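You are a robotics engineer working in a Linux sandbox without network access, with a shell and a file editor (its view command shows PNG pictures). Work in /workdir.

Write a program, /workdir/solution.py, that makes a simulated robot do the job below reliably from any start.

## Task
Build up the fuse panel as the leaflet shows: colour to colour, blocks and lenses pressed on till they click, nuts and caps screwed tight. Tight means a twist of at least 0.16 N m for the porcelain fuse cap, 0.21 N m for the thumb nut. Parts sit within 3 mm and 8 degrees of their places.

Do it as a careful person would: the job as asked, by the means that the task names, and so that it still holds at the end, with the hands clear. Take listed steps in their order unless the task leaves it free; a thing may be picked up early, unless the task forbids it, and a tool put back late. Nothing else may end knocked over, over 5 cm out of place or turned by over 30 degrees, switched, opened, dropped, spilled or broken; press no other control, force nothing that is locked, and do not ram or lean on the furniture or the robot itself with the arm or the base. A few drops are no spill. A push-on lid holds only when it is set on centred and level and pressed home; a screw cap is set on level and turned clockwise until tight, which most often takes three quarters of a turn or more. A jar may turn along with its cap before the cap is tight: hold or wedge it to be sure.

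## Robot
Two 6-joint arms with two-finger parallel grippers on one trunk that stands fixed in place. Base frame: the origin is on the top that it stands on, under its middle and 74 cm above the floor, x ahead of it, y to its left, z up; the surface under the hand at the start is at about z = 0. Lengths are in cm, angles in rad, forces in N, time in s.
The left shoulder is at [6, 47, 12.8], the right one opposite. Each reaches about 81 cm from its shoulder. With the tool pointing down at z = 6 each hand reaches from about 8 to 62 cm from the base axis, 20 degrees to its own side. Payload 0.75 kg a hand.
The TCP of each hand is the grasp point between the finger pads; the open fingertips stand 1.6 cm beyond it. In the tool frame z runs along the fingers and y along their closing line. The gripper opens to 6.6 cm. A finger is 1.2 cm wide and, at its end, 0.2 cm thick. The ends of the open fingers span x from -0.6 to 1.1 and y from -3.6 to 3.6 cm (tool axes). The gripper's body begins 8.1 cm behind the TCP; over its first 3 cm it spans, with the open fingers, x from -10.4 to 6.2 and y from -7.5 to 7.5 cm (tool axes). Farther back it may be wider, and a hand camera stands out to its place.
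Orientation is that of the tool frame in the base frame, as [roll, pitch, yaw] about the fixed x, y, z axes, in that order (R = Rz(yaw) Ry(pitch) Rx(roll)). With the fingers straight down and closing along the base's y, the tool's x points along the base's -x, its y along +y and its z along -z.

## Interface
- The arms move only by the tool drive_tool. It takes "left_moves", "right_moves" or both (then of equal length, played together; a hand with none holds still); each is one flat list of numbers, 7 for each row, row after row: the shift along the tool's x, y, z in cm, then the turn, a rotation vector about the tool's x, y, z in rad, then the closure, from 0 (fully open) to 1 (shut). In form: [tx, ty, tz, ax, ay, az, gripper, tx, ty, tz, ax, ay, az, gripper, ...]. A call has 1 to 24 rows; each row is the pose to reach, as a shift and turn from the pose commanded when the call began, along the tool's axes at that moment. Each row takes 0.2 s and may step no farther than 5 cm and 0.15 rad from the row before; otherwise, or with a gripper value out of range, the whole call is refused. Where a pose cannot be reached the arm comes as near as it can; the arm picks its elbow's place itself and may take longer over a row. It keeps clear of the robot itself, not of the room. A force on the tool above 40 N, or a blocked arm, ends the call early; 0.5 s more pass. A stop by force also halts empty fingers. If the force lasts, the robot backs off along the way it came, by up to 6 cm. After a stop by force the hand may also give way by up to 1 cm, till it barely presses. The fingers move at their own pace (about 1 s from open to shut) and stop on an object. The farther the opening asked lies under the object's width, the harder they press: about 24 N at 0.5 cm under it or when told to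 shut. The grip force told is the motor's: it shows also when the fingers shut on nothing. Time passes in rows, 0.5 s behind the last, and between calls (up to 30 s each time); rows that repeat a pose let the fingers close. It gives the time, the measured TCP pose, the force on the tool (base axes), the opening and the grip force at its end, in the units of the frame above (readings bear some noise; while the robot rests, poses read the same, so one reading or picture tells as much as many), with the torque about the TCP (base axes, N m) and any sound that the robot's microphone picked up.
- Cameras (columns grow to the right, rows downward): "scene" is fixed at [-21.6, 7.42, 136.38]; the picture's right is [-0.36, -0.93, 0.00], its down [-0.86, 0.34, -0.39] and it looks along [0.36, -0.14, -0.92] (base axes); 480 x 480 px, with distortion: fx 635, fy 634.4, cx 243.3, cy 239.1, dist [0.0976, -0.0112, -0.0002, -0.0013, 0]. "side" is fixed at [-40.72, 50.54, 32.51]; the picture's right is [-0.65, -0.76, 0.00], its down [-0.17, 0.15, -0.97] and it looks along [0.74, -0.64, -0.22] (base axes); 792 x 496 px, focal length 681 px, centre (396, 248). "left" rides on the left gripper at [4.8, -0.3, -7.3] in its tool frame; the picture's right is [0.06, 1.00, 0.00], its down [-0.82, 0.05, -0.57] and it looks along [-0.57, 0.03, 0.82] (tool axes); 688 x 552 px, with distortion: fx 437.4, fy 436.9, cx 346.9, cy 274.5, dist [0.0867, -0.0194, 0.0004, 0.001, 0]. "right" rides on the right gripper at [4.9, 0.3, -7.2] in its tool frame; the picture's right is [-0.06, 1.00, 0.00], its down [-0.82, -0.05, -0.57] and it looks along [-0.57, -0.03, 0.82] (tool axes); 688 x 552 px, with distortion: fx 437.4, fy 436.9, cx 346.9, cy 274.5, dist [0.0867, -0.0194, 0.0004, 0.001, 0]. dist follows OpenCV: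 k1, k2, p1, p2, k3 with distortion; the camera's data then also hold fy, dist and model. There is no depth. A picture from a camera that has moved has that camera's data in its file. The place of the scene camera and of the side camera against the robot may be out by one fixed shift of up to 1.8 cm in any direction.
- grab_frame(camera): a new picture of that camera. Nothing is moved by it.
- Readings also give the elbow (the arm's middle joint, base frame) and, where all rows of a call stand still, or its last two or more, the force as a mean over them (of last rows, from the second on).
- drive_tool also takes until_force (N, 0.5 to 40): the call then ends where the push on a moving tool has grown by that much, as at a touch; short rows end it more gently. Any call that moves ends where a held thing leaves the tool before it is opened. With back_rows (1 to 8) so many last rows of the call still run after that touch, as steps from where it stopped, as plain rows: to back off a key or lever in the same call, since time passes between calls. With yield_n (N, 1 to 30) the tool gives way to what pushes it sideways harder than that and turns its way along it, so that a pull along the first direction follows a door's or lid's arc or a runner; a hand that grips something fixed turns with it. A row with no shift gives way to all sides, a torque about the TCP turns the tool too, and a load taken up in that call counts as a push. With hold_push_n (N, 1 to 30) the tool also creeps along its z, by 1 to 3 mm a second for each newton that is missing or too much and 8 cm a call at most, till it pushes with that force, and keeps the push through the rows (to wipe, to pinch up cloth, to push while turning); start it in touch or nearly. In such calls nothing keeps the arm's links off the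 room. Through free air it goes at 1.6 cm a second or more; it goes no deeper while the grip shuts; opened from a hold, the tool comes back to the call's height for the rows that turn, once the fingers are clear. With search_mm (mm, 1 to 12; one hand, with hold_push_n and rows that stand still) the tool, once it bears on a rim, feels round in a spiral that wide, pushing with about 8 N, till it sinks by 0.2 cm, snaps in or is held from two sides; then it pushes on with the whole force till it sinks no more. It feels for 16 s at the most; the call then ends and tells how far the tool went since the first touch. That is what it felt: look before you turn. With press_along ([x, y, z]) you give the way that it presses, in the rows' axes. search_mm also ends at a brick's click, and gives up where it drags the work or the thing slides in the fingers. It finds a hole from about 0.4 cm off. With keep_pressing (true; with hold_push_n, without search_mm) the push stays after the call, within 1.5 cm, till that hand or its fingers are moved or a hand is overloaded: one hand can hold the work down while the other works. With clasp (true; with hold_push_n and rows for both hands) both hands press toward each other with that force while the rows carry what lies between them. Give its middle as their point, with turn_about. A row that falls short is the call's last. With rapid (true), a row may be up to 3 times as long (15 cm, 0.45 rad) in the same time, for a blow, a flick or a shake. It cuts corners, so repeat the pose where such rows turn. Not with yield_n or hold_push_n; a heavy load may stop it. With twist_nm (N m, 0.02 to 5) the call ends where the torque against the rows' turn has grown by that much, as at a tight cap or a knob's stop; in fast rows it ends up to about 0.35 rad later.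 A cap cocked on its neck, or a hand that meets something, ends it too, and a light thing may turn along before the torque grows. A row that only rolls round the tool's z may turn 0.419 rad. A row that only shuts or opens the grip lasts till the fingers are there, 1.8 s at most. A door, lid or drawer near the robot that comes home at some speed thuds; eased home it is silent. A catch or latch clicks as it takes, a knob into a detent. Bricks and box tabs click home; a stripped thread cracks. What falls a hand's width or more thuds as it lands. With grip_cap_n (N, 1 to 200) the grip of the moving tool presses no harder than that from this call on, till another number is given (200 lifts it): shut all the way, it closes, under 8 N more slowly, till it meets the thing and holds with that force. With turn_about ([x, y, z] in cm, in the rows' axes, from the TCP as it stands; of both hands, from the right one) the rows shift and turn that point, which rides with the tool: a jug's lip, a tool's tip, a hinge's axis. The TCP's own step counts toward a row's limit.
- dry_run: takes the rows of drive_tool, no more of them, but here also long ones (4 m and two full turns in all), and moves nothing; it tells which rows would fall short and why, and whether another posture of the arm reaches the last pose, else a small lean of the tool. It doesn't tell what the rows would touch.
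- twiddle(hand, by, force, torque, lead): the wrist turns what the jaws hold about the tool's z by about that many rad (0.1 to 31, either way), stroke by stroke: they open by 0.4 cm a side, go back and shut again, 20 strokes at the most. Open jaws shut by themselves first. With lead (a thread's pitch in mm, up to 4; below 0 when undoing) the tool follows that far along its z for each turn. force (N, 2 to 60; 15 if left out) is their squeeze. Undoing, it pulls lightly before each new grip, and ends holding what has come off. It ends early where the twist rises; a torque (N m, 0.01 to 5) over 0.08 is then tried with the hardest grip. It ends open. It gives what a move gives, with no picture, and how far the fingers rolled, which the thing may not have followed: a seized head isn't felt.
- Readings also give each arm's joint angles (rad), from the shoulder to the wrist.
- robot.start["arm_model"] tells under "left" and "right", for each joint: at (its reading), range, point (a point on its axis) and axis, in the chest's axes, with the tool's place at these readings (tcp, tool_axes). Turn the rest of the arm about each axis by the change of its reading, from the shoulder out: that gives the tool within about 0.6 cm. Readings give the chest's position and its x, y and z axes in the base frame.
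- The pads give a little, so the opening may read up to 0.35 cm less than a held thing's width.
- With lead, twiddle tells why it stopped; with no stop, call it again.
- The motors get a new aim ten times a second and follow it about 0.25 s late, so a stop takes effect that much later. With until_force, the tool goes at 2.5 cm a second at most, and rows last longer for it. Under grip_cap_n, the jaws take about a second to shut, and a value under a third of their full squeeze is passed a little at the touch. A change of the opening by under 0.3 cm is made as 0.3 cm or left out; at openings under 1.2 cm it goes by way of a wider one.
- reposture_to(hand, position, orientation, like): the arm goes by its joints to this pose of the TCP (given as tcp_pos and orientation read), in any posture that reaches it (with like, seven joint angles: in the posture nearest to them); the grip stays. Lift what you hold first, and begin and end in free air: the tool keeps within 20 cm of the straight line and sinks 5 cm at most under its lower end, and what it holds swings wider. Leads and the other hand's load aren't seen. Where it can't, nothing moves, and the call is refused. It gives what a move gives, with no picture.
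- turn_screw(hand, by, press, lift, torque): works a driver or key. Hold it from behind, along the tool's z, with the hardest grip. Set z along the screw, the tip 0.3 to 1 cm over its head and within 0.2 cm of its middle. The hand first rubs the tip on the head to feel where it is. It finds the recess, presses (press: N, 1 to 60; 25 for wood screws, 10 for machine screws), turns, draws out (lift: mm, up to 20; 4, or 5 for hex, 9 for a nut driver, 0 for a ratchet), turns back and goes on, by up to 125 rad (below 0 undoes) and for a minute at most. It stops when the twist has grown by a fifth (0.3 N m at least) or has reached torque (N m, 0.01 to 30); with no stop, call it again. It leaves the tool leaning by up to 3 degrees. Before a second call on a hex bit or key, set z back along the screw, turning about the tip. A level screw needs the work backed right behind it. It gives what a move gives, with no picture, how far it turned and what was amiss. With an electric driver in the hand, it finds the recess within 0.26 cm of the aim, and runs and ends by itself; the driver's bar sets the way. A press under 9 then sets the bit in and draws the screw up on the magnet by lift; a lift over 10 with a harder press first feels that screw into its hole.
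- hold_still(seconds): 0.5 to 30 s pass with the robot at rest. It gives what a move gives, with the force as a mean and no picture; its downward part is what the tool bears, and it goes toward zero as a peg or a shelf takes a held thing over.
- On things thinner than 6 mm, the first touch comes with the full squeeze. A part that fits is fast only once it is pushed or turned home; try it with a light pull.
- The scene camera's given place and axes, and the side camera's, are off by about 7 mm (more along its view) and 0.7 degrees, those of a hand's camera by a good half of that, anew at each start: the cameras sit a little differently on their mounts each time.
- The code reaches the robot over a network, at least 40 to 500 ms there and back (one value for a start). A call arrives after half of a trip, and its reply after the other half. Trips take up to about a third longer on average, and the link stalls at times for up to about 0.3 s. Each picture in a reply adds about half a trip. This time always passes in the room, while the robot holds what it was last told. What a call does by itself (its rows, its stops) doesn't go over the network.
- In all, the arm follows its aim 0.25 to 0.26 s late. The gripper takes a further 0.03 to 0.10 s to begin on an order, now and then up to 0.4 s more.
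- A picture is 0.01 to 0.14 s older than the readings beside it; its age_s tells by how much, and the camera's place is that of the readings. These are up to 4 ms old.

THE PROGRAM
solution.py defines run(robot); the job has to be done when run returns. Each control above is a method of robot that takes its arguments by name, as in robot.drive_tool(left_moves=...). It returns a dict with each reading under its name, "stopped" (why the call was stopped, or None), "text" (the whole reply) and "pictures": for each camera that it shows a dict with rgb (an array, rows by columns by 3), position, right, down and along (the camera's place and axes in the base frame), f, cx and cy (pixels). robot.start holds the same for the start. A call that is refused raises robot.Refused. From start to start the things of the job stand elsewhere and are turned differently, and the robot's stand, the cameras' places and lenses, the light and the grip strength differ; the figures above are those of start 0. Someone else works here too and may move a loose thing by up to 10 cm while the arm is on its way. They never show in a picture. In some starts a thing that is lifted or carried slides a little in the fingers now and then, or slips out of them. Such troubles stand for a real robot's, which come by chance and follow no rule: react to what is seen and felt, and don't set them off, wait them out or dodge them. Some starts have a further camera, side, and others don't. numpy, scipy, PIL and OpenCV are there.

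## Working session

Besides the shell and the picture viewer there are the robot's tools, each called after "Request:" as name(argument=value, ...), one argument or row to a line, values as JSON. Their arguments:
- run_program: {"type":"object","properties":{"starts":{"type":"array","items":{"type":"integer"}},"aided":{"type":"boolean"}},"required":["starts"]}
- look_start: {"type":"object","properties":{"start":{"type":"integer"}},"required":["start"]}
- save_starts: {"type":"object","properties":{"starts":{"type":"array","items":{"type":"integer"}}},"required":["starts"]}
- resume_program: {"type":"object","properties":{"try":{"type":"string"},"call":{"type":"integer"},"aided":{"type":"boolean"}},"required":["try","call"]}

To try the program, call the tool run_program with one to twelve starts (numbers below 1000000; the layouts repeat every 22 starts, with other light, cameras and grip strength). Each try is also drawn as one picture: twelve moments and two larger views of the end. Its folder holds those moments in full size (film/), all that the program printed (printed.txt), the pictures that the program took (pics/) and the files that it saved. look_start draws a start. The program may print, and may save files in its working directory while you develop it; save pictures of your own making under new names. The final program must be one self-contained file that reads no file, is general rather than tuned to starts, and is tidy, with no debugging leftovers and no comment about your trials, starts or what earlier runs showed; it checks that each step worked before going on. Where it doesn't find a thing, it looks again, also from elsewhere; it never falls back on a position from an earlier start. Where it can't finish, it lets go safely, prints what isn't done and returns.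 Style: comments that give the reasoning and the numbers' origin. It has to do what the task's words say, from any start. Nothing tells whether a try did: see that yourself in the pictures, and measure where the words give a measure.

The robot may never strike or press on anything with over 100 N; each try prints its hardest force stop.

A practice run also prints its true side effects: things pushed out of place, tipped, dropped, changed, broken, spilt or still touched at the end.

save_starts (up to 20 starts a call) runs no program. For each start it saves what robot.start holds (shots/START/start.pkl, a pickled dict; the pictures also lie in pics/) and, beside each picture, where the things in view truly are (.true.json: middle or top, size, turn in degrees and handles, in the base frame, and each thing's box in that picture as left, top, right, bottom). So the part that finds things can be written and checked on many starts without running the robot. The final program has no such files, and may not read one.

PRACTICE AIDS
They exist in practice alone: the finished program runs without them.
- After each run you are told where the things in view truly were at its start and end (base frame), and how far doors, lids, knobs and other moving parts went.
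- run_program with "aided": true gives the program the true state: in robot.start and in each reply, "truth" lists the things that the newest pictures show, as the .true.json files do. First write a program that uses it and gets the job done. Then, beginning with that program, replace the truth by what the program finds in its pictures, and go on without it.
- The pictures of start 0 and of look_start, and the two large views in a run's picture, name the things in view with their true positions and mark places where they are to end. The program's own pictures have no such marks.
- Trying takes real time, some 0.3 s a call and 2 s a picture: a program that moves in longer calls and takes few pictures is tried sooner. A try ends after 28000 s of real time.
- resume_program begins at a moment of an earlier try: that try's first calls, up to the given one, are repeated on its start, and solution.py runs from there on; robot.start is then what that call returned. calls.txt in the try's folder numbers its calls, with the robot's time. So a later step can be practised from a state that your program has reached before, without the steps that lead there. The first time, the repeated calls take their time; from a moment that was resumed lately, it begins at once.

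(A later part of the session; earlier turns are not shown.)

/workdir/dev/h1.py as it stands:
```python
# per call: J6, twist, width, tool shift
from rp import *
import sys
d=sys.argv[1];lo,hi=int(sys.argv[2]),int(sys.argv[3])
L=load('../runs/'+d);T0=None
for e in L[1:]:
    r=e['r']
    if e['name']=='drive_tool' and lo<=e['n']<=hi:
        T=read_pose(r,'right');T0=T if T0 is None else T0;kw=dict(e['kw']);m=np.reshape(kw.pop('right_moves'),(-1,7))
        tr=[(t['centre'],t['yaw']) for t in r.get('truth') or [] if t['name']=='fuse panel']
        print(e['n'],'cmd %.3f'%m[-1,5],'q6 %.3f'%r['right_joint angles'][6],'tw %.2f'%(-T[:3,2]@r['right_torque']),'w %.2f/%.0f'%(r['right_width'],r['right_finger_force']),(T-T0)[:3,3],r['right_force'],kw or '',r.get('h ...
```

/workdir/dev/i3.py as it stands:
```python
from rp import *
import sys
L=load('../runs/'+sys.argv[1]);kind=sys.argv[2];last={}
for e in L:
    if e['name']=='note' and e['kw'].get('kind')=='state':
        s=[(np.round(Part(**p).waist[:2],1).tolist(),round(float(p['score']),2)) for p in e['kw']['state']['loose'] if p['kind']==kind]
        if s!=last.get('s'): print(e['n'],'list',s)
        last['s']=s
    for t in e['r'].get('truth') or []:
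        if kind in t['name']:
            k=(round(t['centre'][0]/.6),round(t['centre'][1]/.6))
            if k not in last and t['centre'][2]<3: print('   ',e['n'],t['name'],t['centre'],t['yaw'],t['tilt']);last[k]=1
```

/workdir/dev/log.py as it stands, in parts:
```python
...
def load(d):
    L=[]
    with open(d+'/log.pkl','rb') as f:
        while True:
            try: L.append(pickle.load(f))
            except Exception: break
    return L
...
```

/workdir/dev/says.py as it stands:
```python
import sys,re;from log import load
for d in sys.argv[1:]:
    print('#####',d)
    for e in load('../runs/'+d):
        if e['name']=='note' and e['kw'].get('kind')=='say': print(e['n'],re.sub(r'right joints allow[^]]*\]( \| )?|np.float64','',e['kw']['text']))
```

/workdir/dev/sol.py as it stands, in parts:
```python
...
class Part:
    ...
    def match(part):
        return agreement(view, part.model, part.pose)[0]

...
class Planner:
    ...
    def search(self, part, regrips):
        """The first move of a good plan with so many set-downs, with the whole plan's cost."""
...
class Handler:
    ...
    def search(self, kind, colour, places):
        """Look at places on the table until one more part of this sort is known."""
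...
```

```bash
cd /workdir/dev; for s in 0 2 5 6 8; do python3 says.py 012_start$s | grep -E -B6 -A8 "TROUBLE" | cut -c1-260; done | head -230
```

```text
266    press 13.00 1.20  part [-0.01  3.04  3.47] tilt 1.2 q6 -0.138 F [-1.4, -1.5, 14.7] tw 0.128 w 2.38/24 
267    press 16.00 1.20  part [-0.    3.05  3.47] tilt 1.6 q6 -0.138 F [-0.9, -2.1, 16.8] tw 0.123 w 2.38/24 
268    press 19.00 1.20  part [-0.01  3.06  3.47] tilt 1.9 q6 -0.138 F [-2.2, -3.1, 20.7] tw 0.134 w 2.38/24 
269    press 22.00 1.20  part [-0.01  3.05  3.48] tilt 2.2 q6 -0.138 F [-2.0, -4.5, 23.8] tw 0.155 w 2.38/24 
270    press 25.00 1.20  part [-0.01  3.06  3.48] tilt 2.4 q6 -0.136 F [-2.3, -5.0, 27.8] tw 0.166 w 2.38/24 
271    press 28.00 1.20  part [-0.01  3.06  3.49] tilt 2.7 q6 -0.136 F [-2.1, -4.8, 31.5] tw 0.208 w 2.38/24 
271 TROUBLE a move of the right arm was refused: 31 is not a number from 1 to 30 ['fasten', 'press_home', 'press', 'drive']
273  empty_hands lost False
278  seated ring [0.07 0.05 0.03] tilt 0.5 q 0.55 True truth ([(array([-0.01,  0.01]), 0, [3.1, 4.9])], [28.4, -14.6], -94.0)
278  take_again ring
280    slide 0.50 {'until_force': 14} tips [-0.25  2.93  5.46] tilt 0.4 q6 -1.255 F [-1.9, -0.2, 0.2] tw -0.042 w 3.88/0 
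281    slide 0.25 {'until_force': 14} tips [-0.27  2.98  4.35] tilt 0.4 q6 -1.264 F [0.2, 0.1, 1.2] tw -0.008 w 3.88/0 
283    settle 0.12 2.00  tips [-0.33  2.85  4.36] tilt 0.7 q6 -1.265 F [-0.4, 1.1, -0.7] tw 0.051 w 3.88/0 
284    set_opening 0.00  tips [-0.24  2.86  4.37] tilt 0.6 q6 -1.262 F [0.0, -1.2, -1.0] tw 0.040 w 2.38/24 
285    press 1.50 1.00  part [-0.05  3.04  3.13] tilt 0.2 q6 -1.262 F [0.1, -0.4, 4.9] tw 0.016 w 2.38/24 
--
727  seated nut [-0.06  0.06 -0.01] tilt 0.5 q 0.74 True truth ([(array([-0.03, -0.07]), 0, [4.4, 5.9])], [28.4, -14.6], -94.0)
728 @@ job ('nut', 'brass') call 728 t 1350.6
728  choose brass nut cost 0.1 right tilt 0 None
730  inspect right brass nut [ 42.58 -51.55   0.85] 0.97 -> (array([-0.06, -0.15,  0.03]), '0.87 up 1.0')
735  refit [ 0.38 -0.    1.96] [ 0.03 -1.02 -0.12] 0.73 w 2.87
736 @@ install ('nut', 'brass') call 736 t 1364.2
737 TROUBLE a part slipped out of the right hand ['install', 'insert', 'travel', 'follow', 'drive']
738  search nut brass [ 42.22 -49.33]
750  empty_hands lost False
755  seated nut [ 0.02 -0.04  0.16] tilt 0.1 q 0.13 True truth ([], [28.4, -14.6], -94.0)
758  seated nut [-0.01  0.02  0.01] tilt 0.2 q 0.14 True truth ([], [28.4, -14.6], -94.0)
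761  seated nut [0.03 0.05 0.08] tilt 0.2 q 0.10 True truth ([], [28.4, -14.6], -94.0)
761  choose brass nut cost 0.1 right tilt 0 None
763  inspect right brass nut [ 42.5  -51.55   0.86] 0.98 -> (array([0.07, 0.  , 0.01]), '0.89 up 1.0')
769  refit [ 0.3  -0.    1.93] [ 0.02 -1.27  0.19] 0.74 w 2.73
--
1196  fasten cap False -> True
1199  seated cap [-0.04  0.04  0.03] tilt 0.2 q 0.75 True truth ([], [28.3, -14.6], -94.0)
1200 @@ job ('cap', 'white') call 1200 t 2367.3
1200  choose white cap cost 15.0 left tilt 35 [15.    2.5   2.07]
1203  choose white cap cost 15.0 left tilt 35 [15.    2.5   2.07]
1205  inspect left white cap [7.65 7.72 2.07] 0.95 -> (array([-0.26, -0.02,  0.12]), '0.98 up 0.0')
1209 TROUBLE a part slipped out of the left hand ['pick', 'slide', 'follow', 'drive']
1210  search cap white [8.06 7.54]
1218  empty_hands lost False
1224  seated cap [ 0.1  -0.05  0.04] tilt 0.2 q 0.30 True truth ([], [28.3, -14.6], -94.0)
1227  seated cap [0.01 0.13 0.22] tilt 1.4 q 0.30 True truth ([], [28.3, -14.6], -94.0)
1230  seated cap [-0.15  0.01 -0.07] tilt 0.6 q 0.27 True truth ([], [28.3, -14.6], -94.0)
1230  choose white cap cost 15.3 left tilt 35 [15.    2.5   2.07]
1233  choose white cap cost 15.3 left tilt 35 [15.    2.5   2.07]
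1235  inspect left white cap [8.05 7.18 2.06] 0.96 -> (array([-0.06, -0.14,  0.05]), '0.97 up 0.0')
278  fasten ring False -> True
281  seated ring [-0.01  0.01  0.03] tilt 0.8 q 0.51 True truth ([(array([-0.15,  0.  ]), 0, [3.1, 4.9])], [22.9, -23.0], -89.0)
282 @@ job ('ring', 'blue') call 282 t 509.0
282  choose blue ring cost 7.0 left tilt 0 [22.5 -2.5  1. ]
285  choose blue ring cost 7.0 left tilt 0 [22.5 -2.5  1. ]
287  inspect left blue ring [49.8   8.11  1.  ] 0.88 -> (array([0.07, 0.15, 0.03]), '0.88 up 1.0')
288 TROUBLE something is in the way of the left hand ['run', 'build', 'fetch', 'pick', 'approach']
288  empty_hands lost False
295  seated ring [-0.04  0.09  0.38] tilt 0.8 q 0.15 True truth ([], [22.9, -23.0], -89.0)
298  seated ring [ 0.08 -0.02 -0.04] tilt 0.5 q 0.17 True truth ([], [22.9, -23.0], -89.0)
301  seated ring [ 0.03  0.   -0.09] tilt 0.2 q 0.14 True truth ([], [22.9, -23.0], -89.0)
301  choose blue ring cost 8.2 left tilt 20 [22.5 -2.5  1. ]
305  choose blue ring cost 8.2 left tilt 20 [22.5 -2.5  1. ]
307  choose blue ring cost 8.2 left tilt 20 [22.5 -2.5  1. ]
309  inspect left blue ring [49.87  8.25  1.03] 0.88 -> (array([ 0.02,  0.03, -0.01]), '0.85 up 1.0')
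422    press 13.00 1.20  part [-0.38  3.28  4.11] tilt 2.2 q6 -0.213 F [-0.3, 0.9, 15.1] tw -0.030 w 1.94/34 
423    press 16.00 1.20  part [-0.37  3.3   3.91] tilt 3.2 q6 -0.215 F [1.9, 3.4, 15.6] tw -0.024 w 1.94/33 
424    press 19.00 1.20  part [-0.35  3.27  3.62] tilt 3.8 q6 -0.216 F [0.6, 3.2, 18.3] tw -0.035 w 1.94/32 
425    press 22.00 1.20  part [-0.31  3.25  3.43] tilt 4.3 q6 -0.218 F [0.3, 3.7, 23.1] tw -0.080 w 1.94/33 
426    press 25.00 1.20  part [-0.28  3.24  3.3 ] tilt 4.7 q6 -0.222 F [1.6, 4.0, 25.0] tw -0.050 w 1.94/33 
427    press 28.00 1.20  part [-0.32  3.26  2.86] tilt 5.3 q6 -0.223 F [1.4, 2.6, 27.0] tw 0.004 w 1.94/34 
427 TROUBLE a move of the right arm was refused: 31 is not a number from 1 to 30 ['fasten', 'press_home', 'press', 'drive']
429  empty_hands lost False
434  seated cartridge [0.04 0.02 0.17] tilt 0.9 q 0.68 True truth ([(array([0., 0.]), 0, [3.5, 8.3])], [27.5, -15.0], -90.0)
434  take_again cartridge
436    slide 0.50 {'until_force': 14} tips [-0.25  2.96  7.93] tilt 0.4 q6 -1.733 F [-0.3, -1.0, -0.4] tw -0.081 w 3.46/0 
437    slide 0.25 {'until_force': 14} tips [-0.15  2.91  6.62] tilt 0.3 q6 -1.735 F [1.2, 0.5, 1.4] tw 0.048 w 3.46/0 
438    settle 0.12 2.00  tips [-0.2   2.67  6.61] tilt 0.5 q6 -1.744 F [-2.3, -2.5, -0.3] tw -0.018 w 3.46/0 
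439    set_opening 0.00  tips [-0.17  2.72  6.62] tilt 0.4 q6 -1.742 F [-2.2, -2.2, -0.5] tw 0.040 w 1.94/33 
440    press 1.50 1.00  part [-0.03  3.04  3.67] tilt 0.4 q6 -1.740 F [-2.9, -2.9, 4.7] tw 0.075 w 1.94/33 
616  seated nut [-0.    0.01  0.06] tilt 0.3 q 0.75 True truth ([(array([-0.03,  0.01]), 0, [4.4, 5.9])], [23.4, -10.8], -91.0)
617 @@ job ('nut', 'brass') call 617 t 1311.8
617  choose brass nut cost 0.0 right tilt 0 None
620  inspect right brass nut [ 39.52 -40.05   0.85] 0.97 -> (array([-0.05,  0.01,  0.01]), '0.98 up 1.0')
626  refit [0.3  0.01 1.79] [ 0.37 -0.09 -0.  ] 0.77 w 2.69
627 @@ install ('nut', 'brass') call 627 t 1331.8
628 TROUBLE a part slipped out of the right hand ['install', 'insert', 'travel', 'follow', 'drive']
629  search nut brass [ 38.25 -36.71]
631  empty_hands lost False
636  seated nut [-0.01  0.03  0.12] tilt 0.2 q 0.12 True truth ([], [23.4, -10.8], -91.0)
639  seated nut [ 0.   -0.01 -0.14] tilt 0.1 q 0.10 True truth ([], [23.4, -10.8], -91.0)
642  seated nut [ 0.02 -0.03 -0.06] tilt 0.0 q 0.07 True truth ([], [23.4, -10.8], -91.0)
642  choose brass nut cost 9.2 right tilt 0 [ 35.   -32.5    1.46]
644  choose brass nut cost 9.2 right tilt 0 [ 35.   -32.5    1.46]
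646  inspect right brass nut [ 34.02 -33.64   1.46] 0.88 -> (array([ 0.06, -0.05,  0.  ]), '0.86 up 0.0')
254    slide 0.30 {'until_force': 12} part [-6.76  3.22  4.76] tilt 0.7 q6 -0.075 F [-0.9, -1.0, -0.1] tw -0.047 w 2.31/33 
255    slide  part [-6.35  2.98  4.29] tilt 0.2 q6 -0.075 F [-1.2, -2.4, -0.3] tw 0.004 w 2.31/33 
258    settle 0.05  part [-6.54  3.    4.21] tilt 0.4 q6 -0.075 F [1.4, 1.4, -0.1] tw -0.039 w 2.31/33 
259    slide 0.20 {'until_force': 8} part [-6.46  2.96  3.83] tilt 0.4 q6 -0.073 F [0.9, 0.4, 3.0] tw -0.015 w 2.31/33 STOP 4 force
260    press 9.00 {'search_mm': 4} part [-6.47  3.01  3.81] tilt 2.1 q6 -0.094 F [-3.3, -3.2, 10.4] tw 0.154 w 2.31/33 the right tool went since the first touch: [-0.06, -0.18, -0.01]
262    slide 0.30  part [-6.35  2.96  8.75] tilt 1.4 q6 -0.091 F [-0.2, 0.4, -2.0] tw 0.034 w 2.31/32 
262 TROUBLE the green ring does not go into its place ['run', 'build', 'install', 'insert']
265  refit [ 0.29 -0.06  2.22] [-0.09  0.09 -0.1 ] 0.63 w 2.31
270  inspect right green ring [15.54  7.68  1.  ] 0.84 -> (array([0.03, 0.07, 0.03]), '0.87 up 1.0')
270  empty_hands lost False
276  seated ring [-0.01 -0.05 -0.06] tilt 0.3 q 0.18 True truth ([], [27.4, -16.0], -90.0)
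280  seated ring [ 0.02  0.   -0.06] tilt 0.3 q 0.15 True truth ([], [27.4, -16.0], -90.0)
284  seated ring [-0.04 -0.04  0.05] tilt 0.2 q 0.17 True truth ([], [27.4, -16.0], -90.0)
284  choose green ring cost 0.0 right tilt 0 None
286  inspect right green ring [15.57  7.75  1.04] 0.87 -> (array([ 0.01, -0.  , -0.02]), '0.88 up 1.0')
--
356    press 13.00 1.20  part [-0.06  3.1   3.47] tilt 0.6 q6 -0.044 F [-0.9, -1.3, 13.0] tw 0.081 w 2.37/33 
357    press 16.00 1.20  part [-0.07  3.1   3.45] tilt 1.2 q6 -0.042 F [-1.2, -2.2, 17.9] tw 0.026 w 2.37/33 
358    press 19.00 1.20  part [-0.08  3.11  3.45] tilt 1.8 q6 -0.042 F [-1.9, -3.6, 21.0] tw 0.034 w 2.37/33 
359    press 22.00 1.20  part [-0.09  3.1   3.45] tilt 2.1 q6 -0.042 F [-1.1, -3.1, 23.8] tw 0.042 w 2.37/33 
360    press 25.00 1.20  part [-0.1   3.09  3.41] tilt 2.5 q6 -0.042 F [-0.4, -3.1, 27.1] tw 0.049 w 2.37/33 
361    press 28.00 1.20  part [-0.11  3.09  3.4 ] tilt 3.0 q6 -0.042 F [-1.3, -2.5, 31.4] tw 0.063 w 2.37/33 
361 TROUBLE a move of the right arm was refused: 31 is not a number from 1 to 30 ['fasten', 'press_home', 'press', 'drive']
363  empty_hands lost False
368  seated ring [0.09 0.06 0.01] tilt 0.8 q 0.58 True truth ([(array([0.1, 0.1]), 0, [3.1, 4.9])], [27.4, -16.0], -90.0)
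368  take_again ring
370    slide 0.50 {'until_force': 14} tips [-0.46  3.23  5.58] tilt 0.2 q6 -0.187 F [0.1, -1.2, -0.2] tw 0.042 w 3.87/0 
371    slide 0.25 {'until_force': 14} tips [-0.3   3.08  4.27] tilt 0.1 q6 -0.188 F [-2.1, -2.5, 0.2] tw -0.020 w 3.87/0 
371    settle 0.12 2.00  tips [-0.3   3.08  4.27] tilt 0.1 q6 -0.188 F [-2.1, -2.5, 0.2] tw -0.020 w 3.87/0 
372    set_opening 0.00  tips [-0.32  3.12  4.27] tilt 0.1 q6 -0.188 F [-0.6, -0.7, 0.5] tw 0.021 w 3.27/33 
373    set_opening 3.99  tips [-0.29  3.15  4.26] tilt 0.1 q6 -0.187 F [-1.1, -2.5, 0.3] tw 0.053 w 3.96/0 
374    slide  tips [-0.18  3.06  7.9 ] tilt 0.4 q6 -0.187 F [0.3, 0.3, -2.2] tw 0.033 w 3.96/0 
374 TROUBLE the red ring is not in its place ['<module>', 'run', 'build', 'take_again']
374  empty_hands lost False
379  seated ring [0.09 0.06 0.01] tilt 0.6 q 0.59 True truth ([(array([0.1, 0.1]), 0, [3.1, 4.9])], [27.4, -16.0], -90.0)
379  take_again ring
381    slide 0.50 {'until_force': 14} tips [-0.38  3.2   5.66] tilt 0.1 q6 -0.194 F [-0.2, 1.4, -0.2] tw -0.056 w 3.96/0 
382    slide 0.25 {'until_force': 14} tips [-0.23  3.15  4.4 ] tilt 0.1 q6 -0.192 F [0.7, -0.4, 0.6] tw 0.029 w 3.96/0 
382    settle 0.12 2.00  tips [-0.23  3.15  4.4 ] tilt 0.1 q6 -0.192 F [0.7, -0.4, 0.6] tw 0.029 w 3.96/0 
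383    set_opening 0.00  tips [-0.21  3.17  4.4 ] tilt 0.2 q6 -0.192 F [-0.2, -0.6, 0.6] tw 0.020 w 2.37/33 
384    press 1.50 1.00  part [0.01 3.04 3.1 ] tilt 0.3 q6 -0.190 F [0.5, -1.3, 5.0] tw 0.040 w 2.37/33 
--
410    press 13.00 1.20  part [6.37 3.   3.35] tilt 0.7 q6 -0.262 F [-1.4, -2.9, 15.5] tw 0.047 w 2.37/32 
411    press 16.00 1.20  part [6.36 3.   3.34] tilt 0.9 q6 -0.262 F [-1.7, -4.1, 17.4] tw 0.074 w 2.37/33 
412    press 19.00 1.20  part [6.36 3.   3.34] tilt 1.5 q6 -0.262 F [-1.2, -2.1, 19.9] tw 0.048 w 2.34/33 
413    press 22.00 1.20  part [6.35 3.01 3.34] tilt 1.7 q6 -0.262 F [-1.8, -3.5, 22.4] tw 0.052 w 2.34/33 
414    press 25.00 1.20  part [6.35 3.01 3.33] tilt 1.9 q6 -0.262 F [-2.1, -3.3, 26.4] tw 0.057 w 2.34/34 
415    press 28.00 1.20  part [6.35 3.02 3.33] tilt 2.2 q6 -0.262 F [-1.4, -3.3, 30.3] tw 0.032 w 2.34/33 
415 TROUBLE a move of the right arm was refused: 31 is not a number from 1 to 30 ['fasten', 'press_home', 'press', 'drive']
417  empty_hands lost False
422  seated ring [0.01 0.07 0.02] tilt 0.9 q 0.63 True truth ([(array([0. , 0.1]), 0, [3.1, 4.9])], [27.4, -16.0], -90.0)
422  take_again ring
424    slide 0.50 {'until_force': 14} tips [6.08 3.03 5.46] tilt 0.4 q6 -0.826 F [0.5, 0.8, 0.0] tw -0.032 w 3.84/0 
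425    slide 0.25 {'until_force': 14} tips [6.12 3.02 4.3 ] tilt 0.2 q6 -0.819 F [0.6, 0.6, -0.2] tw 0.037 w 3.84/0 
425    settle 0.12 2.00  tips [6.12 3.02 4.3 ] tilt 0.2 q6 -0.819 F [0.6, 0.6, -0.2] tw 0.037 w 3.84/0 
426    set_opening 0.00  tips [6.02 2.92 4.25] tilt 0.2 q6 -0.819 F [1.2, 1.2, 0.2] tw 0.064 w 3.27/33 
427    set_opening 3.98  tips [6.03 2.92 4.25] tilt 0.2 q6 -0.819 F [0.8, 0.5, -0.5] tw -0.059 w 3.96/0 
428    slide  tips [6.25 2.94 8.04] tilt 0.4 q6 -0.826 F [0.8, 0.9, -1.1] tw -0.017 w 3.96/0 
428 TROUBLE the blue ring is not in its place ['<module>', 'run', 'build', 'take_again']
428  empty_hands lost False
433  seated ring [-0.    0.07  0.01] tilt 0.8 q 0.63 True truth ([(array([0. , 0.1]), 0, [3.1, 4.9])], [27.4, -16.0], -90.0)
433  take_again ring
435    slide 0.50 {'until_force': 14} tips [5.99 3.11 5.39] tilt 0.1 q6 -0.826 F [0.9, 1.1, 1.1] tw 0.007 w 3.96/0 
436    slide 0.25 {'until_force': 14} tips [6.21 3.1  4.29] tilt 0.5 q6 -0.819 F [-0.2, -0.1, 0.8] tw 0.047 w 3.96/0 
436    settle 0.12 2.00  tips [6.21 3.1  4.29] tilt 0.5 q6 -0.819 F [-0.2, -0.1, 0.8] tw 0.047 w 3.96/0 
437    set_opening 0.00  tips [6.11 2.97 4.4 ] tilt 0.4 q6 -0.817 F [0.0, -0.6, 5.0] tw 0.001 w 2.37/34 
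438    press 1.50 1.00  part [6.5  2.97 3.11] tilt 0.3 q6 -0.817 F [0.0, 1.0, 3.1] tw 0.065 w 2.37/34 
--
562    press 13.00 1.20  part [6.17 3.29 4.18] tilt 1.2 q6 -0.225 F [0.1, -0.2, 14.9] tw 0.003 w 1.95/34 
563    press 16.00 1.20  part [6.16 3.31 4.01] tilt 1.9 q6 -0.225 F [-1.0, 0.2, 15.9] tw -0.003 w 1.95/33 
564    press 19.00 1.20  part [6.14 3.29 3.62] tilt 2.7 q6 -0.227 F [0.5, 0.2, 17.8] tw -0.006 w 1.95/33 
565    press 22.00 1.20  part [6.13 3.28 3.44] tilt 3.2 q6 -0.229 F [0.6, 0.9, 24.2] tw -0.038 w 1.95/33 
566    press 25.00 1.20  part [6.15 3.24 3.28] tilt 3.5 q6 -0.230 F [0.7, 0.4, 24.3] tw 0.001 w 1.95/33 
567    press 28.00 1.20  part [6.13 3.27 2.69] tilt 4.1 q6 -0.236 F [0.9, -0.1, 26.9] tw 0.080 w 1.95/33 
567 TROUBLE a move of the right arm was refused: 31 is not a number from 1 to 30 ['fasten', 'press_home', 'press', 'drive']
569  empty_hands lost False
574  seated cartridge [-0.04  0.09  0.15] tilt 0.7 q 0.68 True truth ([(array([-0.1,  0.1]), 0, [3.5, 8.3])], [27.4, -16.0], -90.0)
574  take_again cartridge
576    slide 0.50 {'until_force': 14} tips [6.06 3.11 7.94] tilt 0.1 q6 -0.824 F [-0.4, -1.2, 0.2] tw -0.028 w 3.45/0 
577    slide 0.25 {'until_force': 14} tips [6.27 2.93 6.66] tilt 0.3 q6 -0.829 F [0.1, 0.6, 0.0] tw -0.019 w 3.45/0 
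577    settle 0.12 2.00  tips [6.27 2.93 6.66] tilt 0.3 q6 -0.829 F [0.1, 0.6, 0.0] tw -0.019 w 3.45/0 
578    set_opening 0.00  tips [6.28 2.94 6.66] tilt 0.3 q6 -0.827 F [1.4, -0.3, 0.7] tw -0.020 w 1.95/33 
579    press 1.50 1.00  part [6.49 2.95 3.64] tilt 0.1 q6 -0.829 F [-0.7, 0.7, 5.5] tw 0.008 w 1.95/33 
--
916    stroke tips [-10.61  -4.56   4.74] tilt 0.5 q6 -2.789 F [-0.1, 0.9, -0.1] tw -0.227 w 2.73/33 STOP 3 torque grew by the amount asked [(array([ 0.02, -0.01]), 0, [4.9, 6.4])]
937    tighten True 0.16 0.17 0.18 0.25 0.22 0.24 0.26 0.19 0.29 0.27 0.27 0.28 0.29 0.30 0.29 0.34 0.27 0.35 0.27 0.37 0.35 tips [-10.56  -4.49   4.76] tilt 0.5 q6 -2.293 F [-1.2, -7.6, -2.6] tw 0.351 w 2.73/33 
939  fasten nut False -> True
942  seated nut [0.09 0.04 0.56] tilt 0.5 q 0.75 False truth ([(array([ 0.02, -0.11]), 0, [4.9, 6.4])], [27.2, -16.2], -89.0)
946  seated nut [ 0.1  -0.02  0.5 ] tilt 0.1 q 0.73 False truth ([(array([ 0.02, -0.11]), 0, [4.9, 6.4])], [27.2, -16.2], -89.0)
949  seated nut [0.09 0.01 0.49] tilt 0.6 q 0.72 False truth ([(array([ 0.02, -0.11]), 0, [4.9, 6.4])], [27.2, -16.2], -89.0)
949 TROUBLE the brass nut is not home in its place ['_run_module_as_main', '_run_code', '<module>', 'run', 'build']
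949  empty_hands lost False
954  seated nut [ 0.09 -0.01  0.48] tilt 0.7 q 0.70 False truth ([(array([ 0.02, -0.11]), 0, [4.9, 6.4])], [27.2, -16.2], -89.0)
957  seated nut [0.09 0.02 0.48] tilt 0.3 q 0.71 False truth ([(array([ 0.02, -0.11]), 0, [4.9, 6.4])], [27.2, -16.2], -89.0)
961  seated nut [0.08 0.03 0.56] tilt 0.6 q 0.70 False truth ([(array([ 0.02, -0.11]), 0, [4.9, 6.4])], [27.2, -16.2], -89.0)
961  take_again nut
963    slide 0.50 {'until_force': 14} tips [-10.74  -4.47   6.66] tilt 0.2 q6 -2.520 F [0.7, 2.1, 1.2] tw -0.019 w 4.35/0 
964    slide 0.25 {'until_force': 14} tips [-10.47  -4.53   5.4 ] tilt 0.6 q6 -2.512 F [-3.2, -5.2, 0.0] tw -0.027 w 4.35/0 
966    settle 0.12 2.00  tips [-10.67  -4.46   5.44] tilt 0.1 q6 -2.510 F [0.7, -0.2, -0.7] tw 0.025 w 4.35/0 
```

```bash
cd /workdir/dev; python3 - <<'EOF'
from log import load
import re
for s in range(12):
    L=load(f'../runs/012_start{s}');print('##',s,'real %.0f s'%L[-1]['t'])
    seq=[];job=''
    for e in L:
        if e['name']=='note' and e['kw'].get('kind')=='say':
            t=e['kw']['text']
            if '@@ install' in t: job=t.split("'")[1];seq=[]
            m=re.match(r"\s+(press|slide) ([\d.]+)? ?.*part \[\s*(\S+)\s+(\S+)\s+(\S+)\s*\] tilt (\S+).*F \[.*, (\S+)\] tw",t)
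            if m and (m[1]=='press' or "'until_force': 8" in t): seq.append('%s%s:%s'%('S' if 'search' in t else '',m[2].split('.')[0] if m[1]=='press' else 'in',m[5])+('!' if 'snap' in t else ''))
            if t.startswith(' seated') and seq and job in('cartridge',):
                tr=re.search(r'truth \(\[\(array\(\[(.*?)\]\), (\d+), \[(.*?),',t)
                print(job[:4],' '.join(seq),'| seen',re.search(r'\[(.*?)\] tilt (\S+)',t).groups(),tr and tr.groups());seq=[]
EOF
```

```text
## 0 real 6270 s
cart in:4.23 10:4.13 13:3.73 16:3.5 19:3.51 1:3.51 | seen ('-0.05 -0.02  0.14', '0.9') ('-0.12, -0.05', '0', '3.5')
cart in:4.42 10:4.24 13:4.24 16:4.17 19:3.84 22:3.52 25:3.5 1:3.52 | seen (' 0.   -0.02  0.  ', '0.6') ('-0.01,  0.01', '0', '3.5')
cart in:4.27 10:4.2 13:4.2 16:3.84 19:3.58 22:3.56 1:3.6 | seen ('0.08 0.03 0.11', '1.4') ('0.  , 0.06', '2', '3.5')
## 1 real 5143 s
cart in:4.21 10:3.87 13:3.65 16:3.5 19:3.48 1:3.51 | seen ('-0.03  0.08  0.13', '0.5') ('-0.05, -0.1 ', '1', '3.5')
cart in:4.21 10:4.07 13:3.82 16:3.5 19:3.49 1:3.53 | seen ('-0.    0.09  0.16', '2.2') (' 0.  , -0.14', '4', '3.5')
cart in:4.42 10:4.2 13:4.2 16:4.08 19:3.85 22:3.47 25:3.47 1:3.51 | seen ('0.   0.05 0.18', '0.7') ('-0.01,  0.12', '1', '3.5')
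## 2 real 4452 s
cart in:4.23 10:4.04 13:3.76 16:3.39 19:3.36 1:3.39 | seen ('-0.06  0.04  0.16', '1.3') ('-0.15,  0.02', '1', '3.5')
cart in:4.28 10:4.06 13:4.06 16:3.99 19:3.64 22:3.34 25:3.34 1:3.38 | seen (' 0.03 -0.02  0.17', '0.7') ('-0.05,  0.  ', '0', '3.5')
cart in:4.1 10:4.03 13:3.84 16:3.37 19:3.31 1:3.35 | seen ('0.06 0.01 0.13', '1.0') ('-0.05,  0.09', '0', '3.5')
## 3 real 5029 s
cart in:4.18 10:3.75 13:3.36 16:3.35 1:3.38 | seen ('-0.02  0.    0.12', '0.9') ('-0.01, -0.03', '0', '3.5')
cart in:4.26 10:4.02 13:3.98 16:3.65 19:3.31 22:3.29 1:3.34 | seen (' 0.04 -0.    0.11', '1.2') ('0.09, 0.11', '0', '3.5')
cart in:4.19 10:4.02 13:3.79 16:3.48 19:3.47 1:3.5 | seen ('0.05 0.02 0.07', '2.3') ('-0.  ,  0.03', '3', '3.5')
## 4 real 5478 s
cart in:4.26 10:4.03 13:4. 16:3.87 19:3.5 22:3.3 25:3.23 1:3.24 | seen ('-0.09  0.04  0.12', '1.1') ('0.03, 0.07', '0', '3.5')
cart in:4.23 10:4.03 13:4. 16:3.72 19:3.39 22:3.37 1:3.38 | seen ('-0.01  0.08  0.17', '0.9') ('0.04, 0.01', '1', '3.5')
cart in:4.22 10:4.06 13:3.97 16:3.64 19:3.4 22:3.37 1:3.43 | seen ('0.02 0.01 0.13', '0.6') ('-0.05, -0.06', '2', '3.5')
## 5 real 5042 s
cart in:4.38 10:4.1 13:3.99 16:3.88 19:3.45 22:3.31 25:3.22 1:3.26 | seen (' 0.06 -0.    0.1 ', '0.9') ('0.1, 0. ', '0', '3.5')
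cart in:4.36 10:4.13 13:4.11 16:3.91 19:3.62 22:3.43 25:3.3 28:2.86 | seen ('0.04 0.02 0.17', '0.9') ('0., 0.', '0', '3.5')
cart 1:3.67 | seen ('0.03 0.1  0.21', '1.0') ('0. , 0.1', '0', '3.5')
cart in:4.22 10:3.99 13:3.84 16:3.47 19:3.29 22:3.27 1:3.28 | seen (' 0.07 -0.02  0.13', '0.8') ('0., 0.', '0', '3.5')
## 6 real 5515 s
cart in:4.46 10:4.15 13:3.82 16:3.44 19:3.43 1:3.46 | seen (' 0.   -0.04  0.12', '1.0') (' 0.05, -0.01', '0', '3.5')
cart in:4.26 10:4.14 13:3.86 16:3.5 19:3.49 1:3.53 | seen ('0.02 0.   0.14', '0.7') ('-0.05, -0.  ', '0', '3.5')
cart in:4.49 10:4.2 13:4.2 16:4.18 19:3.88 22:3.49 25:3.4 1:3.45 | seen ('-0.01  0.05  0.12', '0.7') ('-0.05,  0.01', '0', '3.5')
## 7 real 4985 s
cart in:4.52 S9:3.9 10:3.87 13:3.87 16:3.85 19:3.76 22:3.6 25:3.45 28:3.44 1:3.46 | seen ('-0.03 -0.    0.25', '3.9') ('-0.1 ,  0.03', '3', '3.5')
cart in:4.53 S9:3.97 10:3.96 13:3.95 16:3.84 19:3.78 22:3.54 25:3.44 1:3.42 | seen (' 0.06 -0.    0.07', '1.8') (' 0.1, -0. ', '1', '3.5')
cart in:4.52 S9:3.98 10:3.91 13:3.91 16:3.87 19:3.77 22:3.52 25:3.52 1:3.57 | seen ('0.04 0.02 0.14', '1.2') ('-0.09,  0.18', '2', '3.5')
## 8 real 10863 s
cart in:4.51 S9:3.8 10:3.78 13:3.78 16:3.72 19:3.46 22:3.25 25:3.18 1:3.19 | seen ('-0.02 -0.06  0.16', '0.5') ('0., 0.', '0', '3.5')
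cart in:4.17 10:3.97 13:3.67 16:3.44 19:3.43 1:3.46 | seen (' 0.   -0.02 -0.05', '0.4') ('0., 0.', '0', '3.5')
cart in:4.47 10:4.19 13:4.18 16:4.01 19:3.62 22:3.44 25:3.28 28:2.69 | seen ('-0.04  0.09  0.15', '0.7') ('-0.1,  0.1', '0', '3.5')
cart 1:3.64 | seen ('-0.04  0.03  0.16', '0.7') ('-0.1,  0. ', '0', '3.5')
## 9 real 7116 s
cart in:4.21 10:3.94 13:3.8 16:3.52 19:3.42 1:3.44 | seen ('-0.03  0.01  0.17', '1.0') ('0.05, 0.03', '0', '3.5')
cart in:4.35 10:4.12 13:3.99 16:3.66 19:3.55 22:3.5 1:3.56 | seen ('-0.    0.12  0.19', '1.0') ('0.02, 0.04', '2', '3.5')
cart in:4.36 10:4.13 13:4.12 16:3.95 19:3.55 22:3.5 1:3.53 | seen ('0.   0.09 0.08', '1.5') (' 0.02, -0.04', '2', '3.5')
## 10 real 4761 s
cart in:4.35 10:4.14 13:4.13 16:4.11 19:3.78 22:3.42 25:3.4 1:3.44 | seen ('-0.06 -0.02  0.12', '0.6') ('0.  , 0.03', '0', '3.5')
cart in:4.12 10:4.01 13:3.53 16:3.4 19:3.39 1:3.41 | seen (' 0.03 -0.04  0.16', '0.8') ('0., 0.', '0', '3.5')
cart in:4.17 10:3.85 13:3.46 16:3.45 1:3.45 | seen ('0.01 0.01 0.12', '0.7') (' 0.01, -0.03', '0', '3.5')
## 11 real 4922 s
cart in:4.23 10:4.07 13:3.77 16:3.46 19:3.35 22:3.31 1:3.34 | seen ('-0.04 -0.02  0.18', '0.7') ('-0.05,  0.01', '0', '3.5')
cart in:4.22 10:3.91 13:3.44 16:3.43 1:3.43 | seen ('0.02 0.02 0.08', '0.8') ('-0.05,  0.  ', '0', '3.5')
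cart in:4.35 10:4.24 13:4.19 16:3.94 19:3.54 22:3.49 1:3.55 | seen (' 0.01 -0.01  0.15', '0.4') ('-0.05, -0.11', '1', '3.5')
```

```bash
cd /workdir/runs; for s in 0 1 2 3 4 5 6 7 8 9 10 11; do stat -c "%n birth %w mod %y" 012_start$s/log.pkl | cut -c1-110; done; ls -la --time-style=full-iso ../solution.py; ls --time-style=full-iso -lt ../states | awk '{print $7}' | cut -c1-4 | uniq -c | head -40; cd ../dev; python3 - <<'EOF'
from log import load
import numpy as np,collections
L=[e for e in load('../runs/012_start10') if e['name']!='note']
dt=collections.defaultdict(list)
for a,b in zip(L,L[1:]): dt[b['name']].append(b['t']-a['t'])
for k,v in dt.items(): print(k,len(v),np.sum(v).round(),np.median(v).round(2))
c=[e for e in L if 'clock' in e['r']]
rows=sum(len(e['kw'].get('right_moves',e['kw'].get('left_moves',[])))//7 for e in c)
print('rows',rows,rows*.2,'calls',len(c),c[-1]['r']['clock'])
EOF
```

```text
012_start0/log.pkl birth 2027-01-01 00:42:31.746806433 +0000 mod 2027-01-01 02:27:01.495070880 +0000
012_start1/log.pkl birth 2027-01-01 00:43:15.446808276 +0000 mod 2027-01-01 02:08:58.256363353 +0000
012_start2/log.pkl birth 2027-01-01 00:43:12.690808160 +0000 mod 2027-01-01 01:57:24.634995935 +0000
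012_start3/log.pkl birth 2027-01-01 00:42:29.926806356 +0000 mod 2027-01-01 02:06:19.163443301 +0000
012_start4/log.pkl birth 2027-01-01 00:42:30.006806359 +0000 mod 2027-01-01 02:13:47.739037401 +0000
012_start5/log.pkl birth 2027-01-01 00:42:52.606807312 +0000 mod 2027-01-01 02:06:54.633848382 +0000
012_start6/log.pkl birth 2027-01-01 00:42:50.899293044 +0000 mod 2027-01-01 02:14:46.112328479 +0000
012_start7/log.pkl birth 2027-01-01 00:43:14.950808255 +0000 mod 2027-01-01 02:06:20.083018519 +0000
012_start8/log.pkl birth 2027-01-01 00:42:50.542807225 +0000 mod 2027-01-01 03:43:53.075265389 +0000
012_start9/log.pkl birth 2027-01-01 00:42:48.586807143 +0000 mod 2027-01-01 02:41:24.859888942 +0000
012_start10/log.pkl birth 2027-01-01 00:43:13.130808178 +0000 mod 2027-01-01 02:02:34.376916282 +0000
012_start11/log.pkl birth 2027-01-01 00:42:31.886806438 +0000 mod 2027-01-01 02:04:34.099981204 +0000
-rw-r--r-- 1 agent agent 121877 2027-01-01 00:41:18.905497955 +0000 ../solution.py
      1 
      2 03:3
      3 03:2
      7 03:1
      4 02:1
      8 02:0
     28 01:5
     40 01:4
     44 01:3
     20 01:2
     15 01:1
     98 01:0
    118 00:5
     16 00:4
      1 22:4
      4 22:3
     14 22:2
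     13 22:1
     12 22:0
     21 21:5
     41 21:4
     45 21:3
      1 21:0
     11 20:1
     18 20:0
drive_tool 878 4573.0 2.9
grab_frame 176 188.0 1.02
rows 6853 1370.6000000000001 calls 879 2226.8
```

```bash
cd /workdir/dev; python3 says.py 012_start4 | grep -E "survey|lens|TROUBLE" | cut -c1-700 | head -30; python3 i3.py 012_start4 lens | head; echo; python3 says.py 012_start9 | grep -E "survey|cap|TROUBLE" | cut -c1-700 | head -40;  python3 i3.py 012_start9 cap | head
```

```text
93 survey [(12, (0.88)), (12, (0.87))] [ 15.26 -22.47   0.03] grey cover 0.87, orange lens 0.83, brass nut 0.98, orange lens 0.81, white cap 0.88, green ring 0.77, blue ring 0.87, blue cartridge 0.77, orange lens 0.87, brass nut 0.97, red ring 0.79, red cartridge 0.84, green cartridge 0.89, white cap 0.91, white cap 0.94, green block 0.98, blue block 0.96, brass nut 0.60,
631 @@ job ('lens', 'orange') call 631 t 1251.5
631  choose orange lens cost 0.0 right tilt 0 None
633  inspect right orange lens [ 29.85 -50.57   1.  ] 0.81 -> (array([-0.02, -0.01,  0.01]), '0.87 up 1.0')
640 @@ install ('lens', 'orange') call 640 t 1266.1
650  fasten lens False -> True
653  seated lens [-0.09 -0.01  0.02] tilt 0.4 q 0.80 True truth ([(array([0.01, 0.05]), 0, [4.5, 6.6])], [15.3, -22.7], 177.0)
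654 @@ job ('lens', 'orange') call 654 t 1291.0
654  choose orange lens cost 1.8 right tilt 0 None
656  inspect right orange lens [ 50.53 -37.98   1.  ] 0.83 -> (array([0.11, 0.04, 0.02]), '0.79 up 1.0')
662 @@ install ('lens', 'orange') call 662 t 1303.8
673  fasten lens False -> True
676  seated lens [-0.02  0.02 -0.01] tilt 0.4 q 0.76 True truth ([(array([ 0.02, -0.  ]), 0, [4.5, 6.6])], [15.3, -22.7], 177.0)
677 @@ job ('lens', 'orange') call 677 t 1326.7
677  choose orange lens cost 15.8 right tilt 20 [ 32.5 -40.    1. ]
680  choose orange lens cost 15.8 right tilt 20 [ 32.5 -40.    1. ]
682  choose orange lens cost 15.8 right tilt 20 [ 32.5 -40.    1. ]
685  inspect right orange lens [ 10.25 -35.21   1.  ] 0.87 -> (array([-0.08,  0.12,  0.01]), '0.89 up 1.0')
693  inspect right orange lens [ 10.17 -35.09   1.01] 0.89 -> (array([ 0.03, -0.  , -0.  ]), '0.91 up 1.0')
693  choose orange lens cost 15.8 right tilt 20 [ 32.5 -40.    1. ]
695  inspect right orange lens [ 10.2  -35.1    1.01] 0.91 -> (array([-0.03, -0.01,  0.  ]), '0.90 up 1.0')
703  inspect right orange lens [ 10.18 -35.11   1.01] 0.90 -> (array([0.04, 0.01, 0.01]), '0.91 up 1.0')
703  choose orange lens cost 22.9 right tilt 20 [ 32.5 -40.    1. ]
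705  inspect right orange lens [ 10.21 -35.1    1.02] 0.91 -> (array([-0.  , -0.01, -0.  ]), '0.92 up 1.0')
713  inspect right orange lens [ 10.21 -35.11   1.02] 0.92 -> (array([ 0.  , -0.01, -0.  ]), '0.89 up 1.0')
713  choose orange lens cost 26.8 right tilt 20 [ 32.5 -40.    1. ]
715  inspect right orange lens [ 10.21 -35.12   1.01] 0.89 -> (array([-0.03,  0.01,  0.  ]), '0.91 up 1.0')
723  inspect right orange lens [ 10.18 -35.11   1.02] 0.91 -> (array([ 0.01, -0.01, -0.  ]), '0.89 up 1.0')
723  choose orange lens cost 28.8 right tilt 20 [ 32.5 -40.    1. ]
725  inspect right orange lens [ 10.19 -35.11   1.02] 0.89 -> (array([ 0.02,  0.02, -0.  ]), '0.89 up 1.0')
    0 lamp lens [50.7, -38.1, 1.1] 178.0 0
    0 lamp lens [10.2, -35.3, 1.1] -57.0 0
    0 lamp lens [30.0, -50.8, 1.1] -41.0 0
94 list [([50.5, -38.0], 0.83), ([29.8, -50.6], 0.81), ([10.3, -35.2], 0.87)]
640 list [([50.5, -38.0], 0.83), ([10.3, -35.2], 0.87)]
662 list [([10.3, -35.2], 0.87)]

93 survey [(12, (0.87)), (12, (0.88))] [ 19.84 -24.19   0.04] grey cover 0.88, orange lens 0.80, brass nut 0.97, orange lens 0.78, white cap 0.85, green cartridge 0.84, blue ring 0.76, red ring 0.85, green ring 0.93, red cartridge 0.80, blue cartridge 0.81, white cap 0.94, brass nut 0.89, green block 0.97, white cap 0.76, brass nut 0.58, blue block 0.96, orange lens 0.68, orange lens 0.75,
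718 @@ job ('cap', 'white') call 718 t 1555.0
718  choose white cap cost 7.5 left tilt 40 [ 20.  -10.    3.6]
721  choose white cap cost 7.5 left tilt 40 [ 20.  -10.    3.6]
723  choose white cap cost 7.5 left tilt 40 [ 20.  -10.    3.6]
725  inspect left white cap [26.05 -5.81  2.07] 0.76 -> None
725  search cap white [26.05 -5.81]
729  choose white cap cost 4.0 right tilt 45 [25.  -5.   3.6]
731  choose white cap cost 4.0 right tilt 45 [25.  -5.   3.6]
733  inspect right white cap [25.91 -5.85  2.08] 0.92 -> (array([-0.12, -0.09,  0.01]), '0.78 up 0.0')
746  inspect right white cap [25.04 -4.85  3.6 ] 0.92 -> (array([-0.26, -0.07,  0.04]), '0.86 up 1.0')
746  choose white cap cost 0.0 right tilt 0 None
749  inspect right white cap [24.78 -4.93  3.65] 0.86 -> (array([ 0.04, -0.01, -0.02]), '0.90 up 1.0')
756 @@ install ('cap', 'white') call 756 t 1670.3
800  fasten cap False -> True
803  seated cap [-0.08 -0.03  0.08] tilt 0.9 q 0.79 True truth ([], [19.6, -24.4], 171.0)
804 @@ job ('cap', 'white') call 804 t 1815.0
804  choose white cap cost 8.9 left tilt 20 [25.    0.    2.07]
807  choose white cap cost 8.9 left tilt 20 [25.    0.    2.07]
809  choose white cap cost 8.9 left tilt 20 [25.    0.    2.07]
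811  inspect left white cap [29.41 12.88  2.07] 0.94 -> (array([-0.38,  0.16, -0.  ]), '0.98 up 0.0')
824  inspect left white cap [25.24  0.01  2.07] 0.94 -> (array([-0.09,  0.1 ,  0.05]), '0.98 up 0.0')
824  choose white cap cost 4.2 left tilt 40 [25.   -2.5   3.61]
826  choose white cap cost 4.2 left tilt 40 [25.   -2.5   3.61]
828  inspect left white cap [25.15  0.11  2.12] 0.98 -> (array([-0.06,  0.07, -0.03]), '0.90 up 0.0')
842  inspect left white cap [25.09 -2.62  3.61] 0.98 -> (array([0.02, 0.08, 0.02]), '0.80 up 1.0')
842  choose white cap cost 0.0 right tilt 0 None
845  inspect right white cap [25.11 -2.54  3.63] 0.80 -> (array([ 0.4 , -0.23,  0.  ]), '0.90 up 1.0')
852 @@ install ('cap', 'white') call 852 t 1947.0
896  fasten cap False -> True
899  seated cap [-0.15 -0.04  0.11] tilt 0.9 q 0.76 True truth ([], [19.5, -24.4], 171.0)
900 @@ job ('cap', 'white') call 900 t 2089.6
900  search cap white [12.33 -0.96  2.07]
947  search cap white [12.33 -0.96  2.07]
1000  search cap white [12.33 -0.96  2.07]
1053 TROUBLE no white cap is to be had ['run', 'build', 'fetch', 'choose']
1060  seated cap [ 0.05 -0.07 -0.  ] tilt 1.1 q 0.28 True truth ([], [19.5, -24.4], 171.0)
1063  seated cap [-0.02 -0.09 -0.19] tilt 1.2 q 0.24 True truth ([], [19.5, -24.4], 171.0)
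1066  seated cap [-0.    0.03 -0.16] tilt 0.3 q 0.23 True truth ([], [19.5, -24.4], 171.0)
1066  search cap white [12.33 -0.96  2.07]
    0 porcelain fuse cap [12.6, -1.6, 2.1] 128.0 90
94 list [([12.3, -1.0], 0.85), ([29.4, 12.9], 0.94), ([26.0, -5.8], 0.76)]
756 list [([12.3, -1.0], 0.85), ([29.4, 12.9], 0.94)]
852 list [([12.3, -1.0], 0.85)]
```

```bash
cd /workdir/dev; python3 h1.py 012_start4 683 704 | cut -c1-220; python3 says.py 012_start4 | sed -n '/^723/,$p' | cut -c1-200 | head -30; python3 says.py 012_start8 | grep "@@ job" | awk '{print $1,$4,$5,$9}' | tr '\n' ';'
```

```text
683 cmd -2.331 q6 -1.876 tw -0.06 w 3.87/0 [0. 0. 0.] [0.9, 1.0, 2.6]    177.0
684 cmd -0.965 q6 -2.704 tw -0.07 w 3.87/0 [-4.3  -0.29 -5.41] [1.0, -0.3, 3.0]    177.0
686 cmd -0.020 q6 -2.704 tw -0.07 w 3.87/0 [-4.31 -0.3  -5.42] [0.6, 0.4, 2.2] {'until_force': 14}   177.0
687 cmd -0.015 q6 -2.704 tw -0.06 w 3.87/0 [-4.32 -0.31 -5.43] [0.4, 0.2, 2.2] {'until_force': 14}   177.0
688 cmd -0.019 q6 -2.704 tw -0.05 w 3.87/0 [-4.33 -0.31 -5.44] [1.5, 0.4, 1.8]    177.0
689 cmd -0.019 q6 -2.709 tw -0.06 w 3.87/0 [-4.34 -0.3  -5.45] [0.4, 1.4, 1.8]    177.0
690 cmd 0.000 q6 -2.712 tw 0.03 w 0.00/26 [-4.32 -0.29 -5.53] [1.0, -1.2, 2.1]    177.0
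691 cmd 0.000 q6 -2.712 tw 0.03 w 3.90/0 [-4.34 -0.3  -5.54] [0.2, -1.0, 1.4]    177.0
692 cmd 0.002 q6 -2.712 tw 0.02 w 3.90/0 [-4.34 -0.31 -5.54] [1.7, 0.4, 0.3]    177.0
694 cmd 0.005 q6 -2.716 tw -0.06 w 3.90/0 [-4.44  0.04 -6.7 ] [1.6, 1.7, 1.6]    177.0
696 cmd -0.007 q6 -2.717 tw -0.04 w 3.90/0 [-4.44  0.05 -6.72] [1.0, 0.4, 2.3] {'until_force': 14}   177.0
697 cmd -0.009 q6 -2.717 tw -0.06 w 3.90/0 [-4.45  0.04 -6.73] [0.3, 0.2, 1.3] {'until_force': 14}   177.0
698 cmd -0.013 q6 -2.717 tw -0.05 w 3.90/0 [-4.46  0.03 -6.73] [0.2, 0.4, 2.7]    177.0
699 cmd -0.013 q6 -2.717 tw -0.06 w 3.90/0 [-4.47  0.02 -6.74] [0.7, -0.1, 2.2]    177.0
700 cmd 0.000 q6 -2.717 tw 0.00 w 0.00/26 [-4.49  0.   -6.76] [1.0, 0.1, 0.3]    177.0
701 cmd 0.000 q6 -2.719 tw -0.08 w 3.90/0 [-4.55  0.02 -6.78] [-0.6, 1.1, 0.9]    177.0
702 cmd 0.001 q6 -2.719 tw -0.06 w 3.90/0 [-4.55  0.02 -6.78] [0.2, 1.4, 1.1]    177.0
704 cmd 0.000 q6 -2.721 tw -0.02 w 3.90/0 [-4.35  0.27 -7.16] [1.0, 4.3, 0.2]    177.0
723  inspect right orange lens [ 10.18 -35.11   1.02] 0.91 -> (array([ 0.01, -0.01, -0.  ]), '0.89 up 1.0')
723  choose orange lens cost 28.8 right tilt 20 [ 32.5 -40.    1. ]
725  inspect right orange lens [ 10.19 -35.11   1.02] 0.89 -> (array([ 0.02,  0.02, -0.  ]), '0.89 up 1.0')
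733  inspect right orange lens [ 10.21 -35.09   1.01] 0.89 -> (array([-0.02,  0.  , -0.  ]), '0.91 up 1.0')
733  search lens orange [ 10.19 -35.09   1.01]
783  search lens orange [ 10.19 -35.09   1.01]
837  search lens orange [ 10.19 -35.09   1.01]
887 TROUBLE no orange lens is to be had ['run', 'build', 'fetch', 'choose']
887  empty_hands lost False
894  seated lens [ 0.02 -0.02 -0.16] tilt 0.2 q 0.03 True truth ([], [15.3, -22.7], 177.0)
897  seated lens [ 0.01 -0.01 -0.01] tilt 0.0 q 0.04 True truth ([], [15.3, -22.7], 177.0)
900  seated lens [-0.01  0.01  0.  ] tilt 0.1 q 0.01 True truth ([], [15.3, -22.7], 177.0)
900  search lens orange [ 10.19 -35.09   1.01]
951  search lens orange [ 10.19 -35.09   1.01]
1003  search lens orange [ 10.19 -35.09   1.01]
1055 TROUBLE no orange lens is to be had ['run', 'build', 'fetch', 'choose']
1055  empty_hands lost False
1061  seated lens [ 0.04  0.01 -0.19] tilt 0.2 q 0.05 True truth ([], [15.3, -22.7], 177.0)
1064  seated lens [-0.02 -0.02  0.01] tilt 0.1 q 0.03 True truth ([], [15.3, -22.7], 177.0)
1067  seated lens [ 0.   -0.   -0.02] tilt 0.0 q 0.01 True truth ([], [15.3, -22.7], 177.0)
1067  salvage lens
1077  stray None truth ([(array([ 0.02, -4.2 ]), 0, [4.5, 6.6]), (array([ 4.43, 12.85]), 0, [0.0, 2.1]), (array([-6.49, -4.25]), 0, [4.5, 6.6])], [15.3, -22.7], 177.0)
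1077  search lens orange [ 10.19 -35.09   1.01]
1127  search lens orange [ 10.19 -35.09   1.01]
1181  search lens orange [ 10.19 -35.09   1.01]
1235 TROUBLE no orange lens is to be had ['run', 'build', 'fetch', 'choose']
1235  empty_hands lost False
1242  seated lens [ 0.01 -0.01 -0.03] tilt 0.0 q 0.03 True truth ([], [15.3, -22.7], 177.0)
1245  seated lens [-0.01 -0.    0.05] tilt 0.0 q 0.04 True truth ([], [15.3, -22.7], 177.0)
1248  seated lens [ 0.  0. -0.] tilt 0.0 q 0.01 True truth ([], [15.3, -22.7], 177.0)
94 ('block', 'blue') 190.0;146 ('block', 'green') 278.9;199 ('ring', 'green') 367.6;313 ('ring', 'red') 609.6;390 ('ring', 'blue') 731.3;444 ('cartridge', 'green') 809.0;497 ('cartridge', 'red') 912.9;524 ('cartridge', 'blue') 954.8;585 ('cover', 'grey') 1054.5;611 ('nut', 'brass') 1089.1;1204 ('nut', 'brass') 1979.5;1658 ('lens', 'orange') 2686.4;1680 ('lens', 'orange') 2718.4;1705 ('lens', 'orange') 2756.7;1730 ('cap', 'white') 2791.3;1836 ('cap', 'white') 3027.5;1924 ('cap', 'white') 3228.6;
```

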